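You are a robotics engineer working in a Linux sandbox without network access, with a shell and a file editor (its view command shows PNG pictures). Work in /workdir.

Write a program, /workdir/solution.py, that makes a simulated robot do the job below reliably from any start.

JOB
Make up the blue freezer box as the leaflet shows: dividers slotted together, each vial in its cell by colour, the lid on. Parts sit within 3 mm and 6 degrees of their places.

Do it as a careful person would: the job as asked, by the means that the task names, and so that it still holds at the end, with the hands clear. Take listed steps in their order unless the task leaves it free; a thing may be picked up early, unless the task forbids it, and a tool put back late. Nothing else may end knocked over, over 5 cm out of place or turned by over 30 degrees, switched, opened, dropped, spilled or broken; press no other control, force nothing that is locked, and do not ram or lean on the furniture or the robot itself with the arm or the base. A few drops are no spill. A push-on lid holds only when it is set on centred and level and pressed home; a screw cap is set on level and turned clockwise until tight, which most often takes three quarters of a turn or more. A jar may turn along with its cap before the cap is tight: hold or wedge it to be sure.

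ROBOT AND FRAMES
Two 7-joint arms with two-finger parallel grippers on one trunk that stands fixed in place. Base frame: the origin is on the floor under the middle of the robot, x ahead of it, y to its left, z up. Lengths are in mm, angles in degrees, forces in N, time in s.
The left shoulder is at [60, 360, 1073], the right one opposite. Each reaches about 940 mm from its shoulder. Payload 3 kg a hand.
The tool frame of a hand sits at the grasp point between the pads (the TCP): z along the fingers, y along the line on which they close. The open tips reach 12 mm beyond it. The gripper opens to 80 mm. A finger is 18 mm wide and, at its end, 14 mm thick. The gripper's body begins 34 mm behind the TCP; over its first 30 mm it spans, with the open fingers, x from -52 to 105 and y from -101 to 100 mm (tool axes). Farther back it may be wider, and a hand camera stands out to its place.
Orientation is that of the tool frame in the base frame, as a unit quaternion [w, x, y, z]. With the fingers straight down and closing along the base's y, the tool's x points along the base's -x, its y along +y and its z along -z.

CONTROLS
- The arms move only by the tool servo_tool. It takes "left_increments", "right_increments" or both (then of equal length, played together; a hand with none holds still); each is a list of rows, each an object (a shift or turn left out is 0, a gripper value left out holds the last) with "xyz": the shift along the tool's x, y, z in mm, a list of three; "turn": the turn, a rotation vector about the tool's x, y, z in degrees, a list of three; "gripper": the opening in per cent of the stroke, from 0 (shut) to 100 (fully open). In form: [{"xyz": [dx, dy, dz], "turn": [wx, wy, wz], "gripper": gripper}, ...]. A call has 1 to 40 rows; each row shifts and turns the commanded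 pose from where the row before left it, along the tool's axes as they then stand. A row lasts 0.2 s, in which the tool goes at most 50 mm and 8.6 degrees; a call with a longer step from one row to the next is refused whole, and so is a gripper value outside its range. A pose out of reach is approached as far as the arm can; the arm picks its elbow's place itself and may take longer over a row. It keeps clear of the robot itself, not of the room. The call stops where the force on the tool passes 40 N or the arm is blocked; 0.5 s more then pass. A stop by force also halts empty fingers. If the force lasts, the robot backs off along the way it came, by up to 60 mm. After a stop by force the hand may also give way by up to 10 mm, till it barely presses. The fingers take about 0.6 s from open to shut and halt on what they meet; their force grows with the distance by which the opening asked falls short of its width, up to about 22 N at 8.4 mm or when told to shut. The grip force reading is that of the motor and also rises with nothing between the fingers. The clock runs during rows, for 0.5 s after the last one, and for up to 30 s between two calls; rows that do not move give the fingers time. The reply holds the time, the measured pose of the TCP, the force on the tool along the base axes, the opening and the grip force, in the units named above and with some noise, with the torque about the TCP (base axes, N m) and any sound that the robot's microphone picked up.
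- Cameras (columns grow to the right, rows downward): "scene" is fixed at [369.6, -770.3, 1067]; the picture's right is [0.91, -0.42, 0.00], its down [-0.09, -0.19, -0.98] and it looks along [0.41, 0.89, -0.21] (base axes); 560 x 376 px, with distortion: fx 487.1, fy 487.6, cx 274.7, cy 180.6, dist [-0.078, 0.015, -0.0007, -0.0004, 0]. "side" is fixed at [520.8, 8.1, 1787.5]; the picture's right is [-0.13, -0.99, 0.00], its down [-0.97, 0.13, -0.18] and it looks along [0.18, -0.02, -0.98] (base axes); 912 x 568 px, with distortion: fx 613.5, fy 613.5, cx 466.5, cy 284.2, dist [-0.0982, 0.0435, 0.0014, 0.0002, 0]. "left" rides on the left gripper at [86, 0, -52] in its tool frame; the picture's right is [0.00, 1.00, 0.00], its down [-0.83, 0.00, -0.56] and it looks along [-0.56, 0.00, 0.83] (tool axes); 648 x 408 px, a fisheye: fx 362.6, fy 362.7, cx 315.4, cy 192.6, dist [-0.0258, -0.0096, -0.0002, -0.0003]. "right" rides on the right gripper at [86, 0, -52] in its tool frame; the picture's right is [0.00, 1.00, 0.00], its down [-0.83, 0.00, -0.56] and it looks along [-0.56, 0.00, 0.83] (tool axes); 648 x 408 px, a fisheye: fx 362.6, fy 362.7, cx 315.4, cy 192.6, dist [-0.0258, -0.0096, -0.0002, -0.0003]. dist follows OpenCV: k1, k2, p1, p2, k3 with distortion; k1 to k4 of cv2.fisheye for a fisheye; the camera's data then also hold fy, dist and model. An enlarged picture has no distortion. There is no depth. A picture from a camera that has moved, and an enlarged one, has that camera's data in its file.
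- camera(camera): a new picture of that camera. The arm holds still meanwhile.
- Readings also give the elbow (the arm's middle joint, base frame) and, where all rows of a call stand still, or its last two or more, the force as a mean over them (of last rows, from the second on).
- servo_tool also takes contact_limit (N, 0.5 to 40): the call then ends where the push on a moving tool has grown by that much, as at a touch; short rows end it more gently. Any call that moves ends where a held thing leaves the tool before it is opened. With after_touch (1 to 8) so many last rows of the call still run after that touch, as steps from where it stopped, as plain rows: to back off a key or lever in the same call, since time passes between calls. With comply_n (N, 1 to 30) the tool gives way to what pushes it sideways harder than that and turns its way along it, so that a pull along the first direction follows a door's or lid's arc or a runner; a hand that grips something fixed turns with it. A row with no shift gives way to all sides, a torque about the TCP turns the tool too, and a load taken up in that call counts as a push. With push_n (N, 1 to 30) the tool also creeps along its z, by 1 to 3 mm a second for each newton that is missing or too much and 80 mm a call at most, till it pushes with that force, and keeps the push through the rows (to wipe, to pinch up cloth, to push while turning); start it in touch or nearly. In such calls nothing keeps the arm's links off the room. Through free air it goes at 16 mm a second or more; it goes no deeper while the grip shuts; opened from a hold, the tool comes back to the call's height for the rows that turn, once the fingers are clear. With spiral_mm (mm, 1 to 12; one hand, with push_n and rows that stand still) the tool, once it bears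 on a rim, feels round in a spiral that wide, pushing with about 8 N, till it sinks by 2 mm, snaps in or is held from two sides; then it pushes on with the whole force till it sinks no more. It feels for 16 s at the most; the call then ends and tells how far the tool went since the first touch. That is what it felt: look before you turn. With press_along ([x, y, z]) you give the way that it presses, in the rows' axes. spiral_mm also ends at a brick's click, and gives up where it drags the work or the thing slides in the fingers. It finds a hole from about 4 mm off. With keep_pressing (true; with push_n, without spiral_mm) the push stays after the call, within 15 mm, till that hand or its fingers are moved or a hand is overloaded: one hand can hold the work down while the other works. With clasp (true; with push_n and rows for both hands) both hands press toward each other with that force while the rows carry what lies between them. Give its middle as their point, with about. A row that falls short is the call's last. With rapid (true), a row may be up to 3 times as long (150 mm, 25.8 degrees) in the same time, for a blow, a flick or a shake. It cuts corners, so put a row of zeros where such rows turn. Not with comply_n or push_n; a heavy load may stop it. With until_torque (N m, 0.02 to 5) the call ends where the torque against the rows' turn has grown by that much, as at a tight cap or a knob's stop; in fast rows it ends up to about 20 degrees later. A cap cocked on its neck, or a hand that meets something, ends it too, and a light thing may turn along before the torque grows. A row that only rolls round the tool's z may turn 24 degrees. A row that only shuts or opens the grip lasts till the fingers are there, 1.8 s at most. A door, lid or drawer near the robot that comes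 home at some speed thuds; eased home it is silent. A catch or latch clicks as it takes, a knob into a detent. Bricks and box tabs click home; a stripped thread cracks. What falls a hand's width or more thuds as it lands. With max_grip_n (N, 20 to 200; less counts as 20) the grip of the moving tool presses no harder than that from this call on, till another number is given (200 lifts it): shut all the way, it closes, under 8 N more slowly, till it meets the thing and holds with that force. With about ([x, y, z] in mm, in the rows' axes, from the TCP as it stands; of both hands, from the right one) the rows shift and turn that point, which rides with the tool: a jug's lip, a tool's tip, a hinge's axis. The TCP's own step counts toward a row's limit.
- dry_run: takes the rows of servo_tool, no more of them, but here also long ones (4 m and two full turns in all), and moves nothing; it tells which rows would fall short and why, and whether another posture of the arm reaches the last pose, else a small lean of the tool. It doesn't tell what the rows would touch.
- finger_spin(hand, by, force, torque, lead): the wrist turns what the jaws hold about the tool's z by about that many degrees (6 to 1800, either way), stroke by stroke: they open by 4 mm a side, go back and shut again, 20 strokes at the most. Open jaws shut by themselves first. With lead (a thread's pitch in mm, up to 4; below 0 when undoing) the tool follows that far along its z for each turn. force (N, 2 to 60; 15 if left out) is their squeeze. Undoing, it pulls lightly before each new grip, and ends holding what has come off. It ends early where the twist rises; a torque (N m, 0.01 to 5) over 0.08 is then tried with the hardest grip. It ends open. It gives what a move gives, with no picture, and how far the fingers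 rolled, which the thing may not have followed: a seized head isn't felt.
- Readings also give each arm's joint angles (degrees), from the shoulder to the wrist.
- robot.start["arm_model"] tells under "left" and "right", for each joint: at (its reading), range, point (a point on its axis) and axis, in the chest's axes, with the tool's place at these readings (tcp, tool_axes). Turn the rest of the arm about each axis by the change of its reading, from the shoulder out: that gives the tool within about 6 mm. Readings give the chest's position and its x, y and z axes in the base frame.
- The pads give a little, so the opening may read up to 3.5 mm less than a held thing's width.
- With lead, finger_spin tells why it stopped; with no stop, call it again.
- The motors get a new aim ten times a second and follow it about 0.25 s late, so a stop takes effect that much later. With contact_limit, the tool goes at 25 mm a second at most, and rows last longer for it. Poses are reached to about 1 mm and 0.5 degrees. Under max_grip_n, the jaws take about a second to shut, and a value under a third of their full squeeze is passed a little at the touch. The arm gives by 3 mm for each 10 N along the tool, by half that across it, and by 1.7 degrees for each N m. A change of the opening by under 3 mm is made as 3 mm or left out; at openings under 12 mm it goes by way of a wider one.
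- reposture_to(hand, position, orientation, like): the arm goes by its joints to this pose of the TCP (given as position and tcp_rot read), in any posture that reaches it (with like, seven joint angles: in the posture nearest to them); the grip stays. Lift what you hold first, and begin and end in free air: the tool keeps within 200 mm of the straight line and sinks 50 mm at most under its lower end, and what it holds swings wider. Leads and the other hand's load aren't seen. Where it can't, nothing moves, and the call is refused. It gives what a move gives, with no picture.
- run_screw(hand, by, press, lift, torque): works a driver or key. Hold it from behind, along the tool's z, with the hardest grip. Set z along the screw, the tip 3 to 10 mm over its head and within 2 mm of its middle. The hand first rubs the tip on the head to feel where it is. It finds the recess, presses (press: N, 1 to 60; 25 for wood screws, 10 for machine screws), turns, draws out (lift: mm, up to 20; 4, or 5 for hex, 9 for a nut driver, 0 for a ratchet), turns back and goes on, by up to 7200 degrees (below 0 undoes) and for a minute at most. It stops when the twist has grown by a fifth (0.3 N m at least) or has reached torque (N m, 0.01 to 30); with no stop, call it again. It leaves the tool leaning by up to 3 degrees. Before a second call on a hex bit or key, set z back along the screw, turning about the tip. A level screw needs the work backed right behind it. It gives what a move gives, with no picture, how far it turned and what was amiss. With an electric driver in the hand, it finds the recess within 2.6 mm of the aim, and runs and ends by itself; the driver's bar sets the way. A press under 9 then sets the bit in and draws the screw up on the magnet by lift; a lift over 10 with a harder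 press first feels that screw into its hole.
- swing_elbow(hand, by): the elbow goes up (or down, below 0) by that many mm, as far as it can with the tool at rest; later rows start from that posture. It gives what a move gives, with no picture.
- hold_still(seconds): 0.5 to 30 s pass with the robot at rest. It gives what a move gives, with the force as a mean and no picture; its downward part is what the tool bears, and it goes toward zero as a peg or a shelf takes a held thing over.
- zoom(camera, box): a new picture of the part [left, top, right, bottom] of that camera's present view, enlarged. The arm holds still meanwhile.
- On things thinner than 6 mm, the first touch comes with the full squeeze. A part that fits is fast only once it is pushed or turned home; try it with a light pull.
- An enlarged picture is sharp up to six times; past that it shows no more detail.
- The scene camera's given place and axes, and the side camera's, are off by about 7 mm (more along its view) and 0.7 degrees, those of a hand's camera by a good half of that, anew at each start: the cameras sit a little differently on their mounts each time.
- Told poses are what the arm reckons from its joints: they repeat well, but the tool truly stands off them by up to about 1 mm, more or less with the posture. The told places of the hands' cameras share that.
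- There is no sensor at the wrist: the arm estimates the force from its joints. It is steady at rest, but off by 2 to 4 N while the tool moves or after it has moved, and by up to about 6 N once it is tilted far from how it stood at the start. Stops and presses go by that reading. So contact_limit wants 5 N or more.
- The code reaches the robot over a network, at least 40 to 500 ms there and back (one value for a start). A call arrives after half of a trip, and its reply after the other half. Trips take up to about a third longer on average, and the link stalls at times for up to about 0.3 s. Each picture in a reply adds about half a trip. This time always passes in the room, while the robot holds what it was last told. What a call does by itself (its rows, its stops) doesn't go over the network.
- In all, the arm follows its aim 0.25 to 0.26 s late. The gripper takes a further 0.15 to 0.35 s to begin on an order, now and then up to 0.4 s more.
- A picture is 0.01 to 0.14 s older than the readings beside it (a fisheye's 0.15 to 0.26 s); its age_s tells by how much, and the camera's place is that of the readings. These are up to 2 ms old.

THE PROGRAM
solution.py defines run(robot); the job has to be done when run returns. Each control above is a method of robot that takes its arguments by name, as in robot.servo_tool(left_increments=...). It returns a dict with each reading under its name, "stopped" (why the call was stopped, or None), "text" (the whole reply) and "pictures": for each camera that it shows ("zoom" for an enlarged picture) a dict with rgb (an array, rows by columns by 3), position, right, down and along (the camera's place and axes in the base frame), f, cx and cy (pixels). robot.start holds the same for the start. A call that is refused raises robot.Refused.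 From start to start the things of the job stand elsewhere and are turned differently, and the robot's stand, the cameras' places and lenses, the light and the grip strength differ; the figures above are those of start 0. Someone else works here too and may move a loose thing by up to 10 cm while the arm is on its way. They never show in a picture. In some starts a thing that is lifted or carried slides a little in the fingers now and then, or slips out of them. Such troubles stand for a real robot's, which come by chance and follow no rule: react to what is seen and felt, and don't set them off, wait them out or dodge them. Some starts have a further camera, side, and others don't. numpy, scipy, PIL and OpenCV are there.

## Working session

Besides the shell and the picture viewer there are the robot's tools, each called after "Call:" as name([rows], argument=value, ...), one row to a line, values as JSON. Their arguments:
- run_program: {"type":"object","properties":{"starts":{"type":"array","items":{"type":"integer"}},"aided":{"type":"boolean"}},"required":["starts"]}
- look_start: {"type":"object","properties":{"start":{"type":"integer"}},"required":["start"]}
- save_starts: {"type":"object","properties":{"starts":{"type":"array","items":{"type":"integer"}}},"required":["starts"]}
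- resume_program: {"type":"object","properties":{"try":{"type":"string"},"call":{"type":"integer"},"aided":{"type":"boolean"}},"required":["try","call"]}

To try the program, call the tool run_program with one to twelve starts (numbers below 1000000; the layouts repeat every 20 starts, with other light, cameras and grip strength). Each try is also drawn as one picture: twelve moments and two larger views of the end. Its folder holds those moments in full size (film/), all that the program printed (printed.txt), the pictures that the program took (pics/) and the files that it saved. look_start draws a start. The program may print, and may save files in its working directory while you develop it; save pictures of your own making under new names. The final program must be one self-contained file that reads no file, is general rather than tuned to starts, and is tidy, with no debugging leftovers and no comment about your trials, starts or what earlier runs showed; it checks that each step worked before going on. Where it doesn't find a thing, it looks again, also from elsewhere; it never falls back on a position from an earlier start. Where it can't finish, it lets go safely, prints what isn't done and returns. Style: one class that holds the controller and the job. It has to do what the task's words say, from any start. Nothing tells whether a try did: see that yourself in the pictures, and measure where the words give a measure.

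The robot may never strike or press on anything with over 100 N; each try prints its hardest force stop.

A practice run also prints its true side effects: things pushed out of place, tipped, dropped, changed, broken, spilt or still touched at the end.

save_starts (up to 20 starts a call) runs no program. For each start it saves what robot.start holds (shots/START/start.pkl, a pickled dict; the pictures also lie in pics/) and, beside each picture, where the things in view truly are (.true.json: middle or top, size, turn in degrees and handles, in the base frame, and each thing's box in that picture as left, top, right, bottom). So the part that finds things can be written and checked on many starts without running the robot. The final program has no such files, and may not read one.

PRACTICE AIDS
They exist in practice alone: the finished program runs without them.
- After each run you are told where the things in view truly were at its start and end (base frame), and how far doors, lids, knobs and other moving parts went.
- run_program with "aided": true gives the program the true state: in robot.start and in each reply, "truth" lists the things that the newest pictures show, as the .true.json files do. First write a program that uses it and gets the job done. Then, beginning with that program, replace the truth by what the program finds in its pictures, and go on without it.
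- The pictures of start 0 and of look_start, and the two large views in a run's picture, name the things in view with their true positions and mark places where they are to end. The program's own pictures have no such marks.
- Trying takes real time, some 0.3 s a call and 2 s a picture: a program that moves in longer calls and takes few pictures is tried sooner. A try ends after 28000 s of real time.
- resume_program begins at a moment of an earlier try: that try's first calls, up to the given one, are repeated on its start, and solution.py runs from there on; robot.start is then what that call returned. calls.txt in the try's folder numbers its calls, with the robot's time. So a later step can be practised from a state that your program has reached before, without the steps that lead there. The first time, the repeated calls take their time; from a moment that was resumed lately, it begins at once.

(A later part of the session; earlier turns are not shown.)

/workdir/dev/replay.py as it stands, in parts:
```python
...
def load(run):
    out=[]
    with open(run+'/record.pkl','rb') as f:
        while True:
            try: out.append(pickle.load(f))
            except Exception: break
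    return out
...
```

Call:
run_program(starts=[3,63,23,43,24,28,30,33,36,38,39,48], aided=true)

```text
start 3: the program ran to its end; ended at 847 s after 641 calls; force stops 0; side effects: none; picture: runs/021_start3/film.png
truly, at the start (base frame, mm): long divider middle [815.0, 204.0, 770.0], turned -74.0 degrees; long divider middle [852.0, 214.0, 770.0], turned -74.0 degrees; short divider middle [724.0, 225.0, 770.0], turned -74.0 degrees; short divider middle [748.0, 138.0, 770.0], turned -74.0 degrees; short divider middle [762.0, 236.0, 770.0], turned -74.0 degrees; short divider middle [787.0, 149.0, 770.0], turned -74.0 degrees; red vial middle [732.0, -220.0, 781.0], turned -90.0 degrees; yellow vial middle [732.0, -260.0, 781.0], turned -90.0 degrees; purple vial middle [732.0, -300.0, 781.0], turned -90.0 degrees; green vial middle [689.0, -350.0, 771.0], turned 121.0 degrees; purple vial middle [730.0, -180.0, 771.0], turned -129.0 degrees; red vial middle [770.0, -280.0, 781.0], turned -90.0 degrees; yellow vial middle [752.0, -374.0, 771.0], turned 96.0 degrees; box lid middle [850.0, -280.0, 783.0], turned -90.0 degrees; divider board middle [784.0, 195.0, 751.0], turned -74.0 degrees; freezer box middle [818.0, -50.0, 775.0], turned -90.0 degrees
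truly, at the end (base frame, mm): long divider middle [830.0, -51.0, 782.0], turned -90.0 degrees; long divider middle [807.0, -51.0, 782.0], turned -90.0 degrees; short divider middle [819.0, -62.0, 782.0], turned 0.0 degrees; short divider middle [819.0, -39.0, 782.0], turned 0.0 degrees; short divider middle [818.0, -84.0, 782.0], turned 0.0 degrees; short divider middle [819.0, -17.0, 782.0], turned 0.0 degrees; red vial middle [797.0, -72.0, 793.0], turned -95.0 degrees; yellow vial middle [820.0, -95.0, 793.0], turned -123.0 degrees; purple vial middle [841.0, -73.0, 793.0], turned -128.0 degrees; green vial middle [819.0, -51.0, 793.0], turned 113.0 degrees; purple vial middle [797.0, -28.0, 793.0], turned 173.0 degrees; red vial middle [841.0, -28.0, 793.0], turned -72.0 degrees; yellow vial middle [819.0, -4.0, 793.0], turned 87.0 degrees; box lid middle [819.0, -51.0, 811.0], turned -90.0 degrees
The freezer box is made up.
real 1469 cpu 65 sim 846.6

start 63: the program ran to its end; ended at 802 s after 615 calls; force stops 0; side effects: none; picture: runs/021_start63/film.png
truly, at the start (base frame, mm): long divider middle [815.0, 204.0, 770.0], turned -74.0 degrees; long divider middle [852.0, 214.0, 770.0], turned -74.0 degrees; short divider middle [724.0, 224.0, 770.0], turned -74.0 degrees; short divider middle [748.0, 138.0, 770.0], turned -74.0 degrees; short divider middle [762.0, 235.0, 770.0], turned -74.0 degrees; short divider middle [787.0, 149.0, 770.0], turned -74.0 degrees; red vial middle [732.0, -220.0, 781.0], turned -90.0 degrees; yellow vial middle [732.0, -260.0, 781.0], turned -90.0 degrees; purple vial middle [732.0, -300.0, 781.0], turned -90.0 degrees; green vial middle [689.0, -350.0, 771.0], turned 121.0 degrees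; purple vial middle [730.0, -180.0, 771.0], turned -129.0 degrees; red vial middle [770.0, -280.0, 781.0], turned -90.0 degrees; yellow vial middle [752.0, -374.0, 771.0], turned 96.0 degrees; box lid middle [850.0, -280.0, 783.0], turned -90.0 degrees; vial board middle [798.0, -280.0, 755.0], turned -90.0 degrees
truly, at the end (base frame, mm): long divider middle [830.0, -50.0, 782.0], turned -90.0 degrees; long divider middle [807.0, -49.0, 782.0], turned -90.0 degrees; short divider middle [819.0, -61.0, 782.0], turned 0.0 degrees; short divider middle [818.0, -38.0, 782.0], turned 0.0 degrees; short divider middle [819.0, -83.0, 782.0], turned -1.0 degrees; short divider middle [819.0, -16.0, 782.0], turned 0.0 degrees; red vial middle [796.0, -71.0, 793.0], turned -18.0 degrees; yellow vial middle [819.0, -94.0, 793.0], turned -113.0 degrees; purple vial middle [796.0, -27.0, 793.0], turned -96.0 degrees; green vial middle [818.0, -49.0, 793.0], turned 118.0 degrees; purple vial middle [842.0, -71.0, 793.0], turned -178.0 degrees; red vial middle [841.0, -27.0, 793.0], turned -72.0 degrees; yellow vial middle [819.0, -4.0, 793.0], turned 74.0 degrees; box lid middle [818.0, -50.0, 811.0], turned -90.0 degrees
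The freezer box is made up.
real 1381 cpu 66 sim 801.5

start 23: the program ran to its end; ended at 1469 s after 1105 calls; force stops 0; side effects: none; picture: runs/021_start23/film.png
truly, at the start (base frame, mm): long divider middle [815.0, 204.0, 770.0], turned -74.0 degrees; long divider middle [852.0, 214.0, 770.0], turned -74.0 degrees; short divider middle [724.0, 224.0, 770.0], turned -74.0 degrees; short divider middle [748.0, 138.0, 770.0], turned -74.0 degrees; short divider middle [762.0, 235.0, 770.0], turned -74.0 degrees; short divider middle [787.0, 149.0, 770.0], turned -74.0 degrees; red vial middle [732.0, -220.0, 781.0], turned -90.0 degrees; yellow vial middle [732.0, -260.0, 781.0], turned -90.0 degrees; purple vial middle [732.0, -300.0, 781.0], turned -90.0 degrees; green vial middle [689.0, -350.0, 771.0], turned 121.0 degrees; purple vial middle [730.0, -180.0, 771.0], turned -129.0 degrees; red vial middle [770.0, -280.0, 781.0], turned -90.0 degrees; yellow vial middle [752.0, -374.0, 771.0], turned 96.0 degrees; box lid middle [850.0, -280.0, 783.0], turned -90.0 degrees; divider board middle [784.0, 195.0, 751.0], turned -74.0 degrees; freezer box middle [818.0, -50.0, 775.0], turned -90.0 degrees
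truly, at the end (base frame, mm): long divider middle [830.0, -50.0, 782.0], turned -90.0 degrees; long divider middle [808.0, -50.0, 782.0], turned -90.0 degrees; short divider middle [819.0, -62.0, 782.0], turned -180.0 degrees; short divider middle [819.0, -39.0, 782.0], turned 0.0 degrees; short divider middle [819.0, -84.0, 782.0], turned 0.0 degrees; short divider middle [819.0, -16.0, 782.0], turned 0.0 degrees; red vial middle [796.0, -72.0, 793.0], turned -109.0 degrees; yellow vial middle [820.0, -95.0, 793.0], turned -116.0 degrees; purple vial middle [842.0, -73.0, 793.0], turned -124.0 degrees; green vial middle [819.0, -51.0, 793.0], turned 121.0 degrees; purple vial middle [796.0, -28.0, 793.0], turned -178.0 degrees; red vial middle [842.0, -28.0, 793.0], turned -73.0 degrees; yellow vial middle [820.0, -5.0, 793.0], turned 87.0 degrees; box lid middle [820.0, -51.0, 811.0], turned -90.0 degrees
Trying again: the short divider sticks above its seat.
Trying again: the short divider sticks above its seat.
Trying again: the short divider sticks above its seat.
Trying again: the short divider sticks above its seat.
Trying again: the short divider slipped from the fingers.
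The freezer box is made up.
real 2357 cpu 93 sim 1469.3

start 43: the program ran to its end; ended at 785 s after 600 calls; force stops 0; side effects: none; picture: runs/021_start43/film.png
truly, at the start (base frame, mm): long divider middle [815.0, 204.0, 770.0], turned -74.0 degrees; long divider middle [852.0, 214.0, 770.0], turned -74.0 degrees; short divider middle [724.0, 225.0, 770.0], turned -74.0 degrees; short divider middle [748.0, 138.0, 770.0], turned -74.0 degrees; short divider middle [762.0, 236.0, 770.0], turned -74.0 degrees; short divider middle [787.0, 149.0, 770.0], turned -74.0 degrees; red vial middle [732.0, -220.0, 781.0], turned -90.0 degrees; yellow vial middle [732.0, -260.0, 781.0], turned -90.0 degrees; purple vial middle [732.0, -300.0, 781.0], turned -90.0 degrees; green vial middle [689.0, -350.0, 771.0], turned 121.0 degrees; purple vial middle [730.0, -180.0, 771.0], turned -129.0 degrees; red vial middle [770.0, -280.0, 781.0], turned -90.0 degrees; yellow vial middle [752.0, -374.0, 771.0], turned 96.0 degrees; box lid middle [850.0, -280.0, 783.0], turned -90.0 degrees; divider board middle [784.0, 195.0, 751.0], turned -74.0 degrees; vial board middle [798.0, -280.0, 755.0], turned -90.0 degrees
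truly, at the end (base frame, mm): long divider middle [829.0, -49.0, 782.0], turned -90.0 degrees; long divider middle [807.0, -50.0, 782.0], turned -90.0 degrees; short divider middle [818.0, -61.0, 782.0], turned 0.0 degrees; short divider middle [818.0, -38.0, 782.0], turned 0.0 degrees; short divider middle [818.0, -83.0, 782.0], turned 0.0 degrees; short divider middle [819.0, -16.0, 782.0], turned 0.0 degrees; red vial middle [796.0, -72.0, 793.0], turned -96.0 degrees; yellow vial middle [819.0, -94.0, 793.0], turned -127.0 degrees; purple vial middle [841.0, -72.0, 793.0], turned -119.0 degrees; green vial middle [819.0, -49.0, 793.0], turned 114.0 degrees; purple vial middle [796.0, -27.0, 793.0], turned 178.0 degrees; red vial middle [841.0, -27.0, 793.0], turned -74.0 degrees; yellow vial middle [818.0, -4.0, 793.0], turned 86.0 degrees; box lid middle [818.0, -50.0, 811.0], turned -90.0 degrees
The freezer box is made up.
real 1354 cpu 64 sim 784.5

start 24: the program ran to its end; ended at 747 s after 553 calls; force stops 0; side effects: none; picture: runs/021_start24/film.png
truly, at the start (base frame, mm): long divider middle [681.0, 352.0, 770.0], turned -76.0 degrees; long divider middle [717.0, 361.0, 770.0], turned -76.0 degrees; short divider middle [590.0, 376.0, 770.0], turned -76.0 degrees; short divider middle [612.0, 289.0, 770.0], turned -76.0 degrees; short divider middle [629.0, 386.0, 770.0], turned -76.0 degrees; short divider middle [651.0, 298.0, 770.0], turned -76.0 degrees; red vial middle [607.0, -28.0, 771.0], turned 126.0 degrees; yellow vial middle [582.0, -110.0, 781.0], turned -90.0 degrees; purple vial middle [582.0, -150.0, 781.0], turned -90.0 degrees; green vial middle [517.0, -186.0, 748.0], turned 89.0 degrees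; purple vial middle [620.0, -90.0, 781.0], turned -90.0 degrees; red vial middle [620.0, -130.0, 781.0], turned -90.0 degrees; yellow vial middle [620.0, -170.0, 781.0], turned -90.0 degrees; box lid middle [685.0, -114.0, 783.0], turned -90.0 degrees; freezer box middle [668.0, 100.0, 775.0], turned -90.0 degrees; divider board middle [650.0, 344.0, 751.0], turned -76.0 degrees
truly, at the end (base frame, mm): long divider middle [680.0, 100.0, 782.0], turned -90.0 degrees; long divider middle [657.0, 100.0, 782.0], turned -90.0 degrees; short divider middle [669.0, 66.0, 782.0], turned 0.0 degrees; short divider middle [669.0, 89.0, 782.0], turned 0.0 degrees; short divider middle [669.0, 133.0, 782.0], turned 0.0 degrees; short divider middle [668.0, 111.0, 782.0], turned 0.0 degrees; red vial middle [691.0, 122.0, 793.0], turned 150.0 degrees; yellow vial middle [668.0, 145.0, 793.0], turned -100.0 degrees; purple vial middle [691.0, 78.0, 793.0], turned -85.0 degrees; green vial middle [668.0, 100.0, 793.0], turned -25.0 degrees; purple vial middle [646.0, 122.0, 793.0], turned -33.0 degrees; red vial middle [647.0, 77.0, 793.0], turned -21.0 degrees; yellow vial middle [669.0, 55.0, 793.0], turned -100.0 degrees; box lid middle [669.0, 100.0, 811.0], turned -90.0 degrees; divider board middle [649.0, 344.0, 751.0], turned -76.0 degrees
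The freezer box is made up.
real 1185 cpu 53 sim 747.3

start 28: the program ran to its end; ended at 679 s after 517 calls; force stops 0; side effects: none; picture: runs/021_start28/film.png
truly, at the start (base frame, mm): long divider middle [750.0, 200.0, 770.0], turned -72.0 degrees; long divider middle [786.0, 212.0, 770.0], turned -72.0 degrees; short divider middle [658.0, 218.0, 770.0], turned -72.0 degrees; short divider middle [685.0, 132.0, 770.0], turned -72.0 degrees; short divider middle [696.0, 230.0, 770.0], turned -72.0 degrees; short divider middle [723.0, 144.0, 770.0], turned -72.0 degrees; red vial middle [682.0, -220.0, 781.0], turned -90.0 degrees; yellow vial middle [682.0, -260.0, 781.0], turned -90.0 degrees; purple vial middle [682.0, -300.0, 781.0], turned -90.0 degrees; green vial middle [682.0, -340.0, 781.0], turned -90.0 degrees; purple vial middle [681.0, -180.0, 771.0], turned -127.0 degrees; red vial middle [720.0, -280.0, 781.0], turned -90.0 degrees; yellow vial middle [720.0, -320.0, 781.0], turned -90.0 degrees; box lid middle [800.0, -280.0, 783.0], turned -90.0 degrees; divider board middle [719.0, 190.0, 751.0], turned -72.0 degrees; vial board middle [748.0, -280.0, 755.0], turned -90.0 degrees
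truly, at the end (base frame, mm): long divider middle [780.0, -50.0, 782.0], turned -90.0 degrees; long divider middle [757.0, -50.0, 782.0], turned -90.0 degrees; short divider middle [769.0, -61.0, 782.0], turned 0.0 degrees; short divider middle [769.0, -39.0, 782.0], turned 0.0 degrees; short divider middle [769.0, -84.0, 782.0], turned 0.0 degrees; short divider middle [769.0, -17.0, 782.0], turned 0.0 degrees; red vial middle [791.0, -27.0, 793.0], turned -111.0 degrees; yellow vial middle [770.0, -5.0, 793.0], turned -155.0 degrees; purple vial middle [746.0, -28.0, 793.0], turned -94.0 degrees; green vial middle [769.0, -50.0, 793.0], turned -130.0 degrees; purple vial middle [791.0, -72.0, 793.0], turned -125.0 degrees; red vial middle [746.0, -72.0, 793.0], turned -96.0 degrees; yellow vial middle [769.0, -95.0, 793.0], turned -16.0 degrees; box lid middle [769.0, -50.0, 811.0], turned -90.0 degrees
The freezer box is made up.
real 1125 cpu 46 sim 678.9

start 30: the program ran to its end; ended at 1013 s after 565 calls; force stops 0; side effects: none; picture: runs/021_start30/film.png
truly, at the start (base frame, mm): long divider middle [824.0, 404.0, 770.0], turned -84.0 degrees; long divider middle [861.0, 407.0, 770.0], turned -84.0 degrees; short divider middle [738.0, 441.0, 770.0], turned -84.0 degrees; short divider middle [746.0, 351.0, 770.0], turned -84.0 degrees; short divider middle [777.0, 444.0, 770.0], turned -84.0 degrees; short divider middle [786.0, 355.0, 770.0], turned -84.0 degrees; red vial middle [739.0, -6.0, 781.0], turned -79.0 degrees; yellow vial middle [747.0, -46.0, 781.0], turned -79.0 degrees; purple vial middle [755.0, -85.0, 781.0], turned -79.0 degrees; green vial middle [763.0, -124.0, 781.0], turned -79.0 degrees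; purple vial middle [780.0, -19.0, 781.0], turned -79.0 degrees; red vial middle [788.0, -58.0, 781.0], turned -79.0 degrees; yellow vial middle [794.0, -152.0, 771.0], turned 170.0 degrees; box lid middle [867.0, -42.0, 783.0], turned -79.0 degrees; vial board middle [816.0, -53.0, 755.0], turned -79.0 degrees
truly, at the end (base frame, mm): long divider middle [830.0, 150.0, 782.0], turned -90.0 degrees; long divider middle [807.0, 150.0, 782.0], turned -90.0 degrees; short divider middle [819.0, 117.0, 782.0], turned 179.0 degrees; short divider middle [819.0, 162.0, 782.0], turned 0.0 degrees; short divider middle [818.0, 184.0, 782.0], turned -180.0 degrees; short divider middle [819.0, 139.0, 782.0], turned 0.0 degrees; red vial middle [842.0, 172.0, 793.0], turned -60.0 degrees; yellow vial middle [820.0, 196.0, 793.0], turned -60.0 degrees; purple vial middle [797.0, 173.0, 793.0], turned -40.0 degrees; green vial middle [820.0, 150.0, 793.0], turned -47.0 degrees; purple vial middle [842.0, 129.0, 793.0], turned -16.0 degrees; red vial middle [796.0, 127.0, 793.0], turned -48.0 degrees; yellow vial middle [819.0, 105.0, 793.0], turned -178.0 degrees; box lid middle [819.0, 150.0, 811.0], turned -90.0 degrees
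The freezer box is made up.
real 1453 cpu 50 sim 1012.8

start 33: the program ran to its end; ended at 930 s after 533 calls; force stops 0; side effects: none; picture: runs/021_start33/film.png
truly, at the start (base frame, mm): long divider middle [699.0, 234.0, 770.0], turned -82.0 degrees; long divider middle [736.0, 239.0, 770.0], turned -82.0 degrees; short divider middle [611.0, 267.0, 770.0], turned -82.0 degrees; short divider middle [623.0, 178.0, 770.0], turned -82.0 degrees; short divider middle [651.0, 273.0, 770.0], turned -82.0 degrees; short divider middle [663.0, 183.0, 770.0], turned -82.0 degrees; red vial middle [588.0, -129.0, 771.0], turned -111.0 degrees; yellow vial middle [582.0, -210.0, 781.0], turned -90.0 degrees; purple vial middle [582.0, -250.0, 781.0], turned -90.0 degrees; green vial middle [516.0, -273.0, 748.0], turned -91.0 degrees; purple vial middle [633.0, -129.0, 771.0], turned -114.0 degrees; red vial middle [620.0, -230.0, 781.0], turned -90.0 degrees; yellow vial middle [644.0, -328.0, 771.0], turned 108.0 degrees; box lid middle [716.0, -242.0, 783.0], turned -161.0 degrees; vial board middle [648.0, -230.0, 755.0], turned -90.0 degrees; divider board middle [667.0, 229.0, 751.0], turned -82.0 degrees
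truly, at the end (base frame, mm): long divider middle [680.0, 0.0, 782.0], turned -90.0 degrees; long divider middle [657.0, 0.0, 782.0], turned -90.0 degrees; short divider middle [669.0, -34.0, 782.0], turned 0.0 degrees; short divider middle [669.0, -11.0, 782.0], turned 0.0 degrees; short divider middle [668.0, 34.0, 782.0], turned 0.0 degrees; short divider middle [669.0, 11.0, 782.0], turned 0.0 degrees; red vial middle [692.0, 22.0, 793.0], turned -101.0 degrees; yellow vial middle [669.0, -44.0, 793.0], turned -15.0 degrees; purple vial middle [647.0, 23.0, 793.0], turned -101.0 degrees; green vial middle [668.0, 1.0, 793.0], turned 102.0 degrees; purple vial middle [691.0, -21.0, 793.0], turned -106.0 degrees; red vial middle [647.0, -22.0, 793.0], turned -20.0 degrees; yellow vial middle [669.0, 45.0, 793.0], turned -144.0 degrees; box lid middle [669.0, 1.0, 811.0], turned -90.0 degrees; vial board middle [648.0, -230.0, 755.0], turned -90.0 degrees; divider board middle [667.0, 229.0, 751.0], turned -82.0 degrees
The freezer box is made up.
real 1388 cpu 51 sim 930.0

start 36: the program ran to its end; ended at 724 s after 535 calls; force stops 0; side effects: none; picture: runs/021_start36/film.png
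truly, at the start (base frame, mm): long divider middle [613.0, 302.0, 770.0], turned -86.0 degrees; long divider middle [651.0, 305.0, 770.0], turned -86.0 degrees; short divider middle [529.0, 342.0, 770.0], turned -86.0 degrees; short divider middle [535.0, 252.0, 770.0], turned -86.0 degrees; short divider middle [569.0, 345.0, 770.0], turned -86.0 degrees; short divider middle [575.0, 255.0, 770.0], turned -86.0 degrees; red vial middle [534.0, -87.0, 771.0], turned 112.0 degrees; yellow vial middle [542.0, -162.0, 781.0], turned -72.0 degrees; purple vial middle [555.0, -200.0, 781.0], turned -72.0 degrees; green vial middle [542.0, -248.0, 781.0], turned 107.0 degrees; purple vial middle [572.0, -131.0, 781.0], turned -72.0 degrees; red vial middle [585.0, -169.0, 781.0], turned -72.0 degrees; yellow vial middle [597.0, -207.0, 781.0], turned -72.0 degrees; box lid middle [661.0, -143.0, 783.0], turned -72.0 degrees; divider board middle [582.0, 300.0, 751.0], turned -86.0 degrees; vial board middle [611.0, -160.0, 755.0], turned -72.0 degrees
truly, at the end (base frame, mm): long divider middle [630.0, 50.0, 782.0], turned -90.0 degrees; long divider middle [607.0, 50.0, 782.0], turned -90.0 degrees; short divider middle [618.0, 16.0, 782.0], turned 0.0 degrees; short divider middle [619.0, 38.0, 782.0], turned 0.0 degrees; short divider middle [619.0, 83.0, 782.0], turned 0.0 degrees; short divider middle [618.0, 61.0, 782.0], turned 1.0 degrees; red vial middle [640.0, 73.0, 793.0], turned 129.0 degrees; yellow vial middle [618.0, 95.0, 793.0], turned -53.0 degrees; purple vial middle [596.0, 72.0, 793.0], turned 0.0 degrees; green vial middle [619.0, 50.0, 793.0], turned 178.0 degrees; purple vial middle [641.0, 27.0, 793.0], turned -104.0 degrees; red vial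 middle [596.0, 28.0, 793.0], turned -29.0 degrees; yellow vial middle [619.0, 6.0, 793.0], turned -20.0 degrees; box lid middle [619.0, 50.0, 811.0], turned -90.0 degrees; divider board middle [582.0, 300.0, 751.0], turned -86.0 degrees; vial board middle [611.0, -160.0, 755.0], turned -72.0 degrees
The freezer box is made up.
real 1126 cpu 48 sim 724.4

start 38: the program ran to its end; ended at 736 s after 564 calls; force stops 0; side effects: none; picture: runs/021_start38/film.png
truly, at the start (base frame, mm): long divider middle [832.0, 296.0, 770.0], turned -62.0 degrees; long divider middle [865.0, 313.0, 770.0], turned -62.0 degrees; short divider middle [738.0, 297.0, 770.0], turned -62.0 degrees; short divider middle [780.0, 218.0, 770.0], turned -62.0 degrees; short divider middle [774.0, 316.0, 770.0], turned -62.0 degrees; short divider middle [816.0, 236.0, 770.0], turned -62.0 degrees; red vial middle [732.0, -120.0, 781.0], turned -90.0 degrees; yellow vial middle [732.0, -160.0, 781.0], turned -90.0 degrees; purple vial middle [732.0, -200.0, 781.0], turned -90.0 degrees; green vial middle [688.0, -222.0, 771.0], turned 8.0 degrees; purple vial middle [770.0, -140.0, 781.0], turned -90.0 degrees; red vial middle [770.0, -180.0, 781.0], turned -90.0 degrees; yellow vial middle [770.0, -220.0, 781.0], turned -90.0 degrees; box lid middle [861.0, -162.0, 783.0], turned -81.0 degrees; divider board middle [803.0, 281.0, 751.0], turned -62.0 degrees; freezer box middle [818.0, 50.0, 775.0], turned -90.0 degrees
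truly, at the end (base frame, mm): long divider middle [830.0, 51.0, 782.0], turned -90.0 degrees; long divider middle [807.0, 51.0, 782.0], turned -90.0 degrees; short divider middle [818.0, 40.0, 782.0], turned 0.0 degrees; short divider middle [818.0, 62.0, 782.0], turned 0.0 degrees; short divider middle [818.0, 17.0, 782.0], turned 0.0 degrees; short divider middle [819.0, 84.0, 782.0], turned 0.0 degrees; red vial middle [841.0, 73.0, 793.0], turned -62.0 degrees; yellow vial middle [819.0, 95.0, 793.0], turned -77.0 degrees; purple vial middle [841.0, 28.0, 793.0], turned -113.0 degrees; green vial middle [819.0, 53.0, 793.0], turned 50.0 degrees; purple vial middle [797.0, 73.0, 793.0], turned -54.0 degrees; red vial middle [796.0, 29.0, 793.0], turned -104.0 degrees; yellow vial middle [820.0, 6.0, 793.0], turned -105.0 degrees; box lid middle [819.0, 50.0, 811.0], turned -90.0 degrees
The freezer box is made up.
real 1212 cpu 52 sim 736.4

start 39: the program ran to its end; ended at 848 s after 553 calls; force stops 0; side effects: none; picture: runs/021_start39/film.png
truly, at the start (base frame, mm): long divider middle [716.0, 337.0, 770.0], turned -77.0 degrees; long divider middle [753.0, 346.0, 770.0], turned -77.0 degrees; short divider middle [626.0, 362.0, 770.0], turned -77.0 degrees; short divider middle [646.0, 275.0, 770.0], turned -77.0 degrees; short divider middle [664.0, 371.0, 770.0], turned -77.0 degrees; short divider middle [685.0, 284.0, 770.0], turned -77.0 degrees; red vial middle [637.0, -36.0, 781.0], turned -94.0 degrees; yellow vial middle [635.0, -76.0, 781.0], turned -94.0 degrees; purple vial middle [632.0, -116.0, 781.0], turned -94.0 degrees; green vial middle [666.0, -219.0, 748.0], turned -4.0 degrees; purple vial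 middle [674.0, -58.0, 781.0], turned -94.0 degrees; red vial middle [671.0, -98.0, 781.0], turned -94.0 degrees; yellow vial middle [608.0, -151.0, 781.0], turned 157.0 degrees; box lid middle [763.0, -78.0, 783.0], turned -111.0 degrees; divider board middle [685.0, 330.0, 751.0], turned -77.0 degrees; vial board middle [699.0, -100.0, 755.0], turned -94.0 degrees
truly, at the end (base frame, mm): long divider middle [730.0, 100.0, 782.0], turned -90.0 degrees; long divider middle [707.0, 100.0, 782.0], turned -90.0 degrees; short divider middle [719.0, 66.0, 782.0], turned 0.0 degrees; short divider middle [718.0, 89.0, 782.0], turned 0.0 degrees; short divider middle [718.0, 133.0, 782.0], turned 0.0 degrees; short divider middle [718.0, 111.0, 782.0], turned 1.0 degrees; red vial middle [740.0, 123.0, 793.0], turned -57.0 degrees; yellow vial middle [719.0, 145.0, 793.0], turned -88.0 degrees; purple vial middle [741.0, 78.0, 793.0], turned -29.0 degrees; green vial middle [718.0, 100.0, 793.0], turned 80.0 degrees; purple vial middle [695.0, 122.0, 793.0], turned -50.0 degrees; red vial middle [695.0, 78.0, 793.0], turned -61.0 degrees; yellow vial middle [718.0, 55.0, 793.0], turned -131.0 degrees; box lid middle [718.0, 100.0, 811.0], turned -90.0 degrees; divider board middle [685.0, 330.0, 751.0], turned -77.0 degrees
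Trying again: the short divider slipped from the fingers.
The freezer box is made up.
real 1257 cpu 51 sim 847.9

start 48: the program ran to its end; ended at 668 s after 541 calls; force stops 0; side effects: none; picture: runs/021_start48/film.png
truly, at the start (base frame, mm): long divider middle [750.0, 200.0, 770.0], turned -72.0 degrees; long divider middle [786.0, 212.0, 770.0], turned -72.0 degrees; short divider middle [658.0, 218.0, 770.0], turned -72.0 degrees; short divider middle [685.0, 132.0, 770.0], turned -72.0 degrees; short divider middle [696.0, 230.0, 770.0], turned -72.0 degrees; short divider middle [723.0, 145.0, 770.0], turned -72.0 degrees; red vial middle [682.0, -220.0, 781.0], turned -90.0 degrees; yellow vial middle [682.0, -260.0, 781.0], turned -90.0 degrees; purple vial middle [682.0, -300.0, 781.0], turned -90.0 degrees; green vial middle [682.0, -340.0, 781.0], turned -90.0 degrees; purple vial middle [681.0, -180.0, 771.0], turned -127.0 degrees; red vial middle [720.0, -280.0, 781.0], turned -90.0 degrees; yellow vial middle [720.0, -320.0, 781.0], turned -90.0 degrees; box lid middle [800.0, -280.0, 783.0], turned -90.0 degrees; divider board middle [719.0, 190.0, 751.0], turned -72.0 degrees; freezer box middle [768.0, -50.0, 775.0], turned -90.0 degrees
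truly, at the end (base frame, mm): long divider middle [780.0, -49.0, 782.0], turned -90.0 degrees; long divider middle [757.0, -49.0, 782.0], turned -90.0 degrees; short divider middle [769.0, -60.0, 782.0], turned 0.0 degrees; short divider middle [769.0, -38.0, 782.0], turned 0.0 degrees; short divider middle [769.0, -83.0, 782.0], turned 0.0 degrees; short divider middle [769.0, -16.0, 782.0], turned 0.0 degrees; red vial middle [791.0, -27.0, 793.0], turned -113.0 degrees; yellow vial middle [768.0, -3.0, 793.0], turned -154.0 degrees; purple vial middle [747.0, -27.0, 793.0], turned -19.0 degrees; green vial middle [768.0, -49.0, 793.0], turned -149.0 degrees; purple vial middle [791.0, -71.0, 793.0], turned -122.0 degrees; red vial middle [746.0, -71.0, 793.0], turned -101.0 degrees; yellow vial middle [768.0, -94.0, 793.0], turned -38.0 degrees; box lid middle [768.0, -50.0, 811.0], turned -90.0 degrees
The freezer box is made up.
real 1158 cpu 48 sim 667.9
```

```bash
cd /workdir; grep -n "Trying" runs/021_start23/log.txt; n=$(grep -n "Trying" runs/021_start23/log.txt | head -1 | cut -d: -f1); sed -n "$((n-75)),$((n+3))p" runs/021_start23/log.txt | grep -v "fit follow_box\|fit look_at_box" | cut -c1-170
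```

```text
280:Trying again: the short divider sticks above its seat.
386:Trying again: the short divider sticks above its seat.
493:Trying again: the short divider sticks above its seat.
604:Trying again: the short divider sticks above its seat.
845:Trying again: the short divider slipped from the fingers.
   [187] t=280.0 servo left [796.4, -61.8, 828.9] w 1.9 F [-1.6, 1.0, -0.6] {'contact_limit': 10} stopped in row 5 (left hand): the force on the tool changed by as much a
   [189] t=282.4 servo left [796.6, -62.1, 828.8] w 1.9 F [-4.9, 1.5, 3.9]  
   [190] t=283.4 servo left [796.4, -61.4, 828.6] w 1.9 F [-2.5, -0.1, 3.0]  
   [191] t=284.5 servo left [796.5, -60.9, 828.8] w 1.9 F [-2.5, -2.1, 2.2]  
   [192] t=285.6 servo left [796.7, -62.5, 828.8] w 1.9 F [-5.2, 2.7, 3.5]  
   [193] t=286.6 servo left [797.1, -62.3, 829.1] w 1.9 F [-8.5, 0.8, 4.2]  
   [194] t=287.7 servo left [796.0, -61.7, 828.9] w 1.9 F [0.7, 0.2, 2.7]  
   [195] t=289.1 servo left [795.4, -61.2, 849.7] w 1.9 F [0.2, 1.3, -1.2]  
   [196] t=290.0 servo left [797.8, -60.9, 849.6] w 1.9 F [1.3, 2.0, -1.1]  
   [199] fit measure_load  short divider n=2 q=0.79 at [817.11 -62.81 811.76] yaw -0.3 lean 0.5 d [-0.57 -0.86  1.  ] [ 0.05  0.14 -0.12]
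   [200] t=293.2 servo left [798.2, -59.7, 845.1] w 1.9 F [0.7, 1.2, -1.0] {'contact_limit': 13} 
   [201] t=294.3 servo left [797.1, -59.6, 843.2] w 1.9 F [0.4, 1.0, -1.0] {'contact_limit': 13} 
   [202] t=295.4 servo left [796.9, -59.5, 840.5] w 1.9 F [1.0, 0.7, -1.2] {'contact_limit': 13} 
   [203] t=296.6 servo left [797.7, -60.0, 835.2] w 1.9 F [0.1, 2.0, -1.3] {'contact_limit': 13} 
   [204] t=297.7 servo left [797.8, -60.1, 832.7] w 1.9 F [0.1, 2.0, -1.7] {'contact_limit': 13} 
   [205] t=298.7 servo left [797.8, -60.4, 832.1] w 1.9 F [0.2, 2.5, 1.1] {'contact_limit': 13} 
   [206] t=300.4 servo left [795.8, -61.8, 826.3] w 1.9 F [-6.8, 3.8, 10.2] {'contact_limit': 13} 
   [207] t=302.1 servo left [794.9, -61.9, 824.6] w 1.6 F [-3.4, 2.3, 1.8] {'contact_limit': 13} stopped in row 5 (left hand): the force on the tool changed by as much as
   [209] t=304.6 servo left [795.6, -61.9, 824.8] w 1.9 F [-5.8, 3.7, 5.5]  
   [210] t=305.6 servo left [795.6, -61.3, 824.5] w 1.9 F [-6.5, 3.2, 4.8]  
   [211] t=306.7 servo left [795.6, -60.6, 824.8] w 1.6 F [-4.0, 0.5, 3.3]  
   [212] t=307.9 servo left [795.5, -62.3, 824.5] w 1.9 F [-6.7, 5.4, 4.3]  
   [213] t=308.9 servo left [795.9, -62.2, 824.9] w 1.9 F [-9.0, 2.4, 5.0]  
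   [214] t=310.0 servo left [795.0, -61.8, 823.9] w 1.6 F [-0.9, 1.2, 3.6]  
   [215] t=311.6 servo left [794.2, -60.5, 847.7] w 1.6 F [1.1, 1.2, -1.5]  
   [216] t=312.5 servo left [797.5, -59.8, 847.7] w 1.6 F [0.6, 2.0, -2.7]  
   [219] fit measure_load  short divider n=2 q=0.83 at [822.41 -60.47 812.86] yaw -0.1 lean 8.3 d [0.59 1.01 2.6 ] [ 0.38 -8.05 -0.  ]
   [220] t=315.6 servo left [799.3, -60.1, 848.0] w 1.6 F [0.0, 1.2, -0.4]  
   [223] fit measure_load  short divider n=2 q=0.80 at [819.18 -60.64 809.85] yaw -0.0 lean 0.5 d [0.07 0.11 0.  ] [-0.14  0.11  0.05]
   [224] t=318.7 servo left [799.9, -59.4, 844.6] w 1.6 F [0.1, 1.5, -0.7] {'contact_limit': 13} 
   [225] t=319.7 servo left [798.5, -61.6, 842.6] w 1.6 F [0.4, 1.3, -0.8] {'contact_limit': 13} 
   [226] t=320.8 servo left [798.6, -61.2, 840.5] w 1.6 F [0.9, 1.2, -1.0] {'contact_limit': 13} 
   [227] t=322.1 servo left [799.8, -61.4, 834.9] w 1.6 F [1.5, 1.2, -0.6] {'contact_limit': 13} 
   [228] t=323.2 servo left [798.1, -60.5, 831.8] w 1.6 F [1.1, 1.2, -1.2] {'contact_limit': 13} 
   [229] t=324.3 servo left [798.7, -61.7, 830.2] w 1.6 F [0.4, 1.5, -1.4] {'contact_limit': 13} 
   [230] t=326.1 servo left [798.2, -62.5, 829.5] w 1.6 F [0.4, 1.6, -0.4] {'contact_limit': 13} stopped in row 5 (left hand): the force on the tool changed by as much as
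   [232] t=328.5 servo left [798.3, -61.9, 829.4] w 1.6 F [-0.9, 0.7, 4.0]  
   [233] t=329.6 servo left [797.4, -61.0, 827.9] w 1.6 F [-2.1, 0.7, 2.7]  
   [234] t=330.8 servo left [797.6, -61.7, 827.7] w 1.9 F [-7.5, 4.4, 13.1] {'contact_limit': 13} 
   [235] t=332.4 servo left [797.7, -61.4, 827.9] w 1.6 F [-2.9, 1.2, 2.7] {'contact_limit': 13} stopped in row 5 (left hand): the force on the tool changed by as much as
   [237] t=334.9 servo left [797.5, -61.8, 827.8] w 1.9 F [-4.6, 2.8, 7.1]  
   [238] t=335.9 servo left [797.8, -61.1, 827.8] w 1.6 F [-4.2, 1.7, 6.5]  
   [239] t=337.0 servo left [797.8, -61.0, 827.8] w 1.6 F [-4.0, 0.5, 6.3]  
   [240] t=338.1 servo left [797.9, -61.9, 827.6] w 1.9 F [-5.1, 5.1, 8.2]  
   [241] t=339.1 servo left [798.1, -61.7, 827.8] w 1.9 F [-9.3, 3.3, 8.1]  
   [242] t=340.2 servo left [797.0, -61.1, 827.5] w 1.6 F [1.8, 1.8, 5.9]  
   [243] t=341.6 servo left [795.4, -62.0, 848.0] w 1.6 F [1.4, 1.8, -1.6]  
   [244] t=342.6 servo left [798.7, -60.8, 848.1] w 1.6 F [0.8, 1.5, -1.7]  
   [247] fit measure_load  short divider n=2 q=0.79 at [817.56 -63.28 811.51] yaw -0.0 lean 0.5 d [-0.38 -1.43  1.22] [-0.03 -0.33  0.  ]
   [248] t=345.7 servo left [798.2, -60.9, 843.5] w 1.6 F [0.9, 1.5, -1.4] {'contact_limit': 16} 
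   [249] t=346.8 servo left [798.5, -60.7, 841.3] w 1.6 F [0.1, 1.9, -1.5] {'contact_limit': 16} 
   [250] t=347.8 servo left [797.9, -60.0, 838.6] w 1.6 F [0.2, 1.5, -1.0] {'contact_limit': 16} 
   [251] t=349.1 servo left [798.2, -61.0, 833.7] w 1.6 F [0.0, 1.5, -1.3] {'contact_limit': 16} 
   [252] t=350.1 servo left [798.0, -61.1, 831.0] w 1.6 F [0.4, 1.0, -1.0] {'contact_limit': 16} 
   [253] t=351.2 servo left [798.1, -60.2, 829.0] w 1.6 F [0.1, 0.6, -1.3] {'contact_limit': 16} 
   [254] t=353.0 servo left [798.2, -61.2, 827.9] w 1.6 F [-2.7, 2.0, 0.4] {'contact_limit': 16} stopped in row 5 (left hand): the force on the tool changed by as much as
   [256] t=355.4 servo left [798.0, -61.3, 827.6] w 1.9 F [-4.3, 3.5, 4.6]  
   [257] t=356.5 servo left [798.0, -61.0, 827.5] w 1.9 F [-5.1, 2.5, 4.8]  
   [258] t=357.5 servo left [797.9, -60.6, 827.8] w 1.6 F [-2.8, -0.6, 3.2]  
   [259] t=358.6 servo left [797.8, -61.9, 827.7] w 1.9 F [-5.6, 4.2, 5.3]  
   [260] t=359.7 servo left [798.2, -61.9, 827.9] w 1.9 F [-9.3, 3.0, 5.6]  
   [261] t=360.7 servo left [797.4, -60.9, 827.6] w 1.6 F [1.4, 0.6, 2.8]  
   [262] t=362.2 servo left [796.9, -60.3, 846.8] w 1.6 F [0.1, 1.6, -1.1]  
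Trying again: the short divider sticks above its seat.
   [263] t=363.4 servo left [796.7, -60.5, 879.2] w 1.6 F [0.5, 1.1, -0.8]  
   [264] t=370.0 servo left [787.5, 338.7, 880.4] w 1.6 F [0.2, 1.3, -1.3]  
   [265] t=371.8 repos right [821.8, -181.0, 970.9] w 80.0 F [-0.3, -0.3, 0.2]  
```

```bash
cd /workdir; python3 - <<'EOF'
import pickle
f=open('runs/021_start38/record.pkl','rb'); last=None
while True:
    try: n,a,r=pickle.load(f)
    except EOFError: break
    if r.get('truth') and n in('zoom','camera'): last=r['truth']
for t in last: print(t)
EOF
```

```text
{'name': 'long divider', 'centre': [830.0, 51.0, 782.0], 'size': [109.0, 2.0, 40.0], 'yaw': -90.0, 'tilt': 0, 'foot_top_z': [762.0, 802.0]}
{'name': 'long divider', 'centre': [807.0, 51.0, 782.0], 'size': [109.0, 2.0, 40.0], 'yaw': -90.0, 'tilt': 0, 'foot_top_z': [762.0, 802.0]}
{'name': 'short divider', 'centre': [818.0, 40.0, 782.0], 'size': [64.0, 2.0, 40.0], 'yaw': 0.0, 'tilt': 0, 'foot_top_z': [762.0, 802.0]}
{'name': 'short divider', 'centre': [818.0, 62.0, 782.0], 'size': [64.0, 2.0, 40.0], 'yaw': 0.0, 'tilt': 1, 'foot_top_z': [762.0, 802.0]}
{'name': 'short divider', 'centre': [818.0, 17.0, 782.0], 'size': [64.0, 2.0, 40.0], 'yaw': 0.0, 'tilt': 0, 'foot_top_z': [762.0, 802.0]}
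{'name': 'short divider', 'centre': [819.0, 84.0, 782.0], 'size': [64.0, 2.0, 40.0], 'yaw': 0.0, 'tilt': 0, 'foot_top_z': [762.0, 802.0]}
{'name': 'red vial', 'centre': [841.0, 73.0, 793.0], 'size': [17.0, 17.0, 62.0], 'yaw': -62.0, 'tilt': 0, 'foot_top_z': [762.0, 824.0]}
{'name': 'yellow vial', 'centre': [819.0, 95.0, 793.0], 'size': [17.0, 17.0, 62.0], 'yaw': -77.0, 'tilt': 0, 'foot_top_z': [762.0, 824.0]}
{'name': 'purple vial', 'centre': [841.0, 28.0, 793.0], 'size': [17.0, 17.0, 62.0], 'yaw': -113.0, 'tilt': 0, 'foot_top_z': [762.0, 824.0]}
{'name': 'green vial', 'centre': [819.0, 53.0, 793.0], 'size': [17.0, 17.0, 62.0], 'yaw': 50.0, 'tilt': 0, 'foot_top_z': [762.0, 824.0]}
{'name': 'purple vial', 'centre': [797.0, 73.0, 793.0], 'size': [17.0, 17.0, 62.0], 'yaw': -54.0, 'tilt': 0, 'foot_top_z': [762.0, 824.0]}
{'name': 'red vial', 'centre': [796.0, 29.0, 793.0], 'size': [17.0, 17.0, 62.0], 'yaw': -104.0, 'tilt': 0, 'foot_top_z': [762.0, 824.0]}
{'name': 'yellow vial', 'centre': [820.0, 6.0, 793.0], 'size': [17.0, 17.0, 62.0], 'yaw': -105.0, 'tilt': 0, 'foot_top_z': [762.0, 824.0]}
{'name': 'box lid', 'centre': [819.0, 50.0, 811.0], 'size': [123.0, 78.0, 66.0], 'yaw': -90.0, 'tilt': 0, 'foot_top_z': [778.0, 844.0]}
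{'name': 'freezer box', 'centre': [818.0, 51.0, 775.0], 'size': [122.0, 77.0, 34.0], 'yaw': -90.0, 'tilt': 0, 'foot_top_z': [758.0, 792.0]}
{'name': 'chill block', 'centre': [818.0, 50.0, 754.0], 'size': [150.0, 110.0, 28.0], 'yaw': -90.0, 'tilt': 0, 'foot_top_z': [740.0, 768.0]}
```

```bash
cd /workdir; ls runs/021_start23/pics | grep png | head -30 | tr '\n' ' '
```

```text
000_left.png 000_right.png 000_scene.png 000_side.png 004_left.png 006_right.png 011_left.png 012_right.png 016_zoom.png 019_zoom.png 023_zoom.png 026_zoom.png 031_zoom.png 035_zoom.png 040_zoom.png 044_zoom.png 048_zoom.png 051_zoom.png 055_zoom.png 058_zoom.png 062_left.png 065_left.png 069_left.png 074_left.png 078_right.png 082_right.png 085_right.png 089_right.png 096_zoom.png 1003_zoom.png # notes (dev only)
```

```bash
cd /workdir; python3 -c "
import cv2, numpy as np
r='runs/021_start23/pics/'
ims=[cv2.resize(cv2.imread(r+f'{k}_zoom.png'),(640,640)) for k in ('016','023','031','044')]
cv2.imwrite('/tmp/m.png', np.clip(255*(np.vstack([np.hstack(ims[:2]),np.hstack(ims[2:])])/255.)**0.6,0,255).astype(np.uint8))"
```

```text
(no output)
```

View /tmp/m.png

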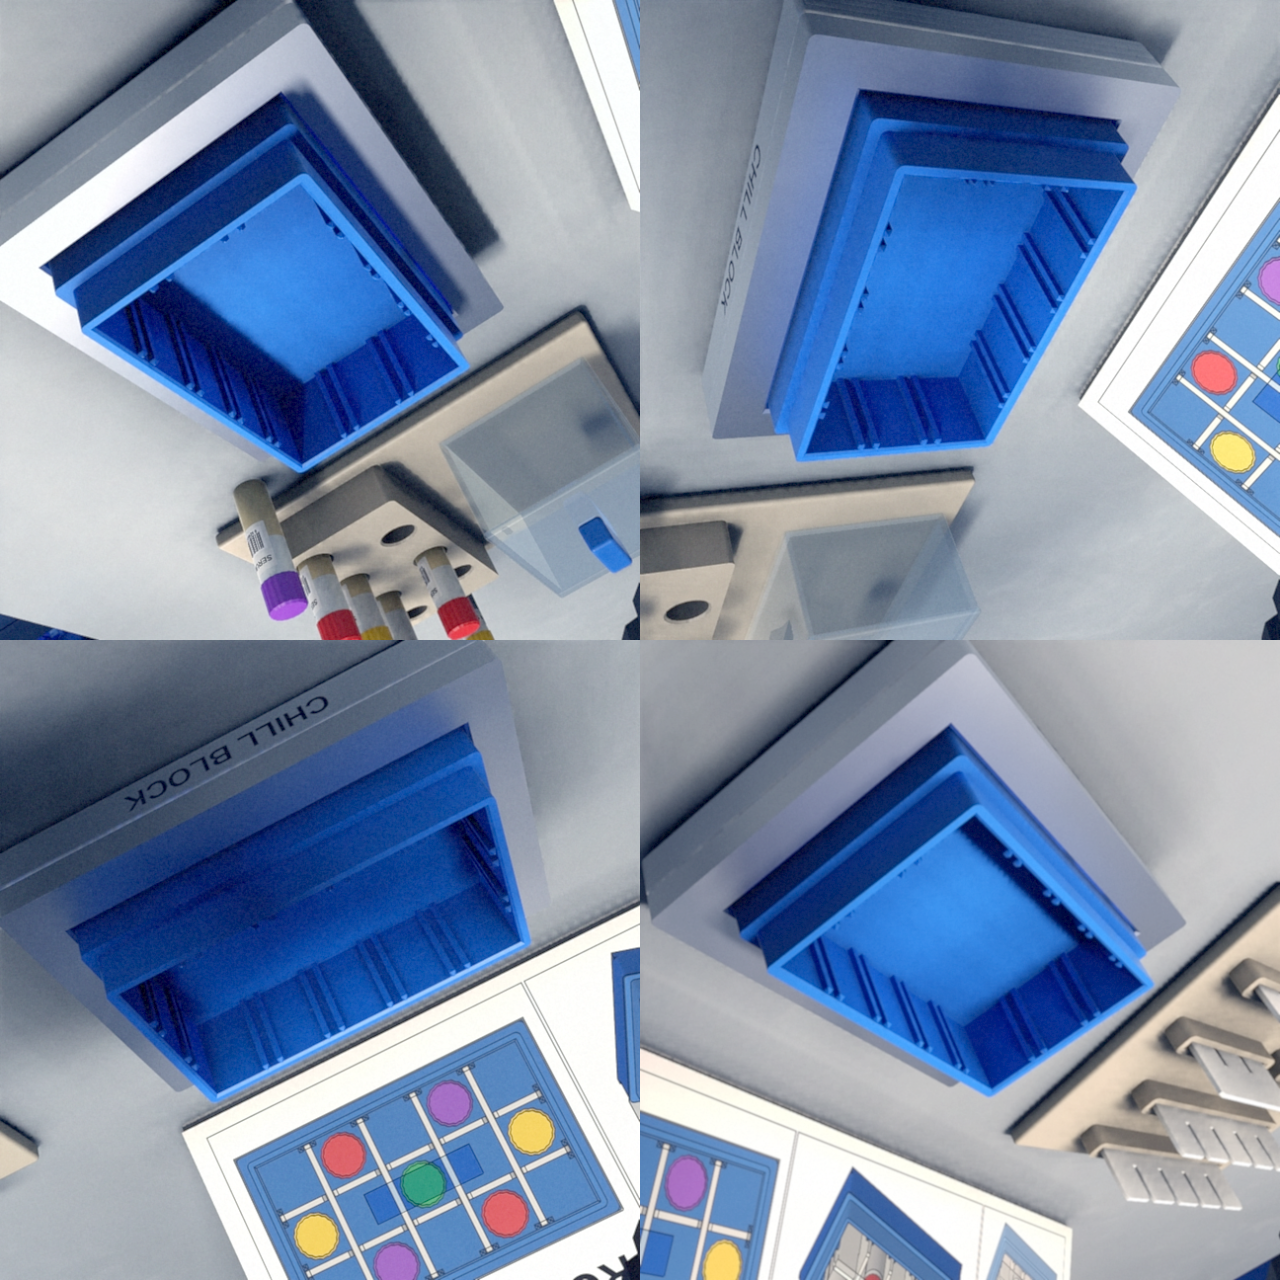

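```bash
cd /workdir; cat dev/replay.py
```

```text
"""python3 dev/replay.py RUN [first last [filter]] : replays a run's record through src/, drawing fits between those calls"""
import sys,pickle,glob,os,numpy as np,cv2
sys.path.insert(0,'/workdir/dev')
def load(run):
    out=[]
    with open(run+'/record.pkl','rb') as f:
        while True:
            try: out.append(pickle.load(f))
            except Exception: break
    return out
class Done(BaseException): pass
class Replay:
    replay=True
    class Refused(Exception): pass
    def __init__(s,run,last=10**9):
        s.rec=load(run); s.start=s.rec[0][2]; s.i=0; s.last=last; s.n=0
        for p in s.start['pictures'].values(): p['rgb']=cv2.imdecode(p['rgb'],1)
        s.pics=[f for f in sorted(glob.glob(run+'/pics/*.png'),key=lambda f:int(os.path.basename(f).split('_')[0])) if not os.path.basename(f).startswith('000')]
    def __getattr__(s,name):
        def call(**a):
            s.i+=1
            if s.i>=len(s.rec) or s.n>=s.last: raise Done()
            n,b,r=s.rec[s.i]
            if n=='refused': raise s.Refused(r['text'])
            if n!=name: print('DIVERGED at',s.i,name,'recorded',n); raise Done()
            s.n+=1
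            for p in r['pictures'].values(): p['rgb']=cv2.imread(s.pics.pop(0))[...,::-1].copy()
            return r
        return call
def module(src=None):
    G={'__name__':'sol'}
    text=open(src).read() if src else ''.join(open('/workdir/src/'+f).read() for f in ('a_core.py','b_job.py','z_dev.py'))
    exec(compile(text,'/workdir/solution.py','exec'),G); return G
def overlay(G,view,it,things,z=2,crop=True,text=''):
    im=(255*(view.rgb/255.)**0.7).astype(np.uint8)[...,::-1].copy()
    m=G['match'](view,it,[o for o in things if o is not it],2)
    P=G['project'](view,G['moved'](it.pose,it.shape.corners))
    lo=np.maximum(P.min(0)-30,0).astype(int); hi=np.minimum(P.max(0)+30,view.size).astype(int)
    if not crop or (hi-lo).min()<20: lo=np.zeros(2,int); hi=view.size
    z=480/(hi-lo).max()
    im=cv2.resize(im[lo[1]:hi[1],lo[0]:hi[0]],None,fx=z,fy=z,interpolation=cv2.INTER_CUBIC)
    if m is not None:
        e=G['moved'](it.pose,m.edges); a=(G['project'](view,e[:,0]*.75+e[:,1]*.25)-lo+.5)*z-.5; b=(G['project'](view,e[:,0]*.25+e[:,1]*.75)-lo+.5)*z-.5
        for i in range(len(a)):
            ok=m.strength[i]>0.3 and abs(m.offset[i])<1
            cv2.line(im,tuple((a[i]*16).astype(int)),tuple((b[i]*16).astype(int)),(0,255,0) if ok else (255,0,255),1,cv2.LINE_AA,4)
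    cv2.putText(im,text,(3,14),0,.45,(0,255,255),1,cv2.LINE_AA)
    return im
if __name__=='__main__':
    from mont import mont
    import re,io,contextlib
    run=glob.glob('/workdir/runs/'+sys.argv[1]+'*')[0]
    first,last=(int(sys.argv[2]),int(sys.argv[3])) if len(sys.argv)>3 else (0,10**9)
    pat=sys.argv[4] if len(sys.argv)>4 else '.'
    G=module(run+'/solution.py' if os.environ.get('OLD') else None); ims=[]
    def hook(views,item,things,q,caller):
        n=G['_LOG'].calls
        if first<=n<=last and re.search(pat,caller+' '+item.kind) and len(ims)<36:
            for v in views: ims.append(overlay(G,v,item,things,crop=not os.environ.get('FULL'),text=f'{n} {caller} {item.kind} {q:.2f}'))
    G['_LOG'].hook=hook
    buf=io.StringIO()
    try:
        with contextlib.redirect_stdout(buf): G['run'](Replay(run,last))
    except Done: pass
    on=first==0
    for l in buf.getvalue().split('\n'):
        m=re.match(r'\s+\[(\d+)\]',l)
        if m: on=int(m.group(1))>=first
        if on and not os.environ.get('QUIET') or 'DIVERGED' in l: print(l)
    if ims:
        c=int(os.environ.get('COLS',4)); mont(ims[:c*8],c,'/tmp/m.png')
```

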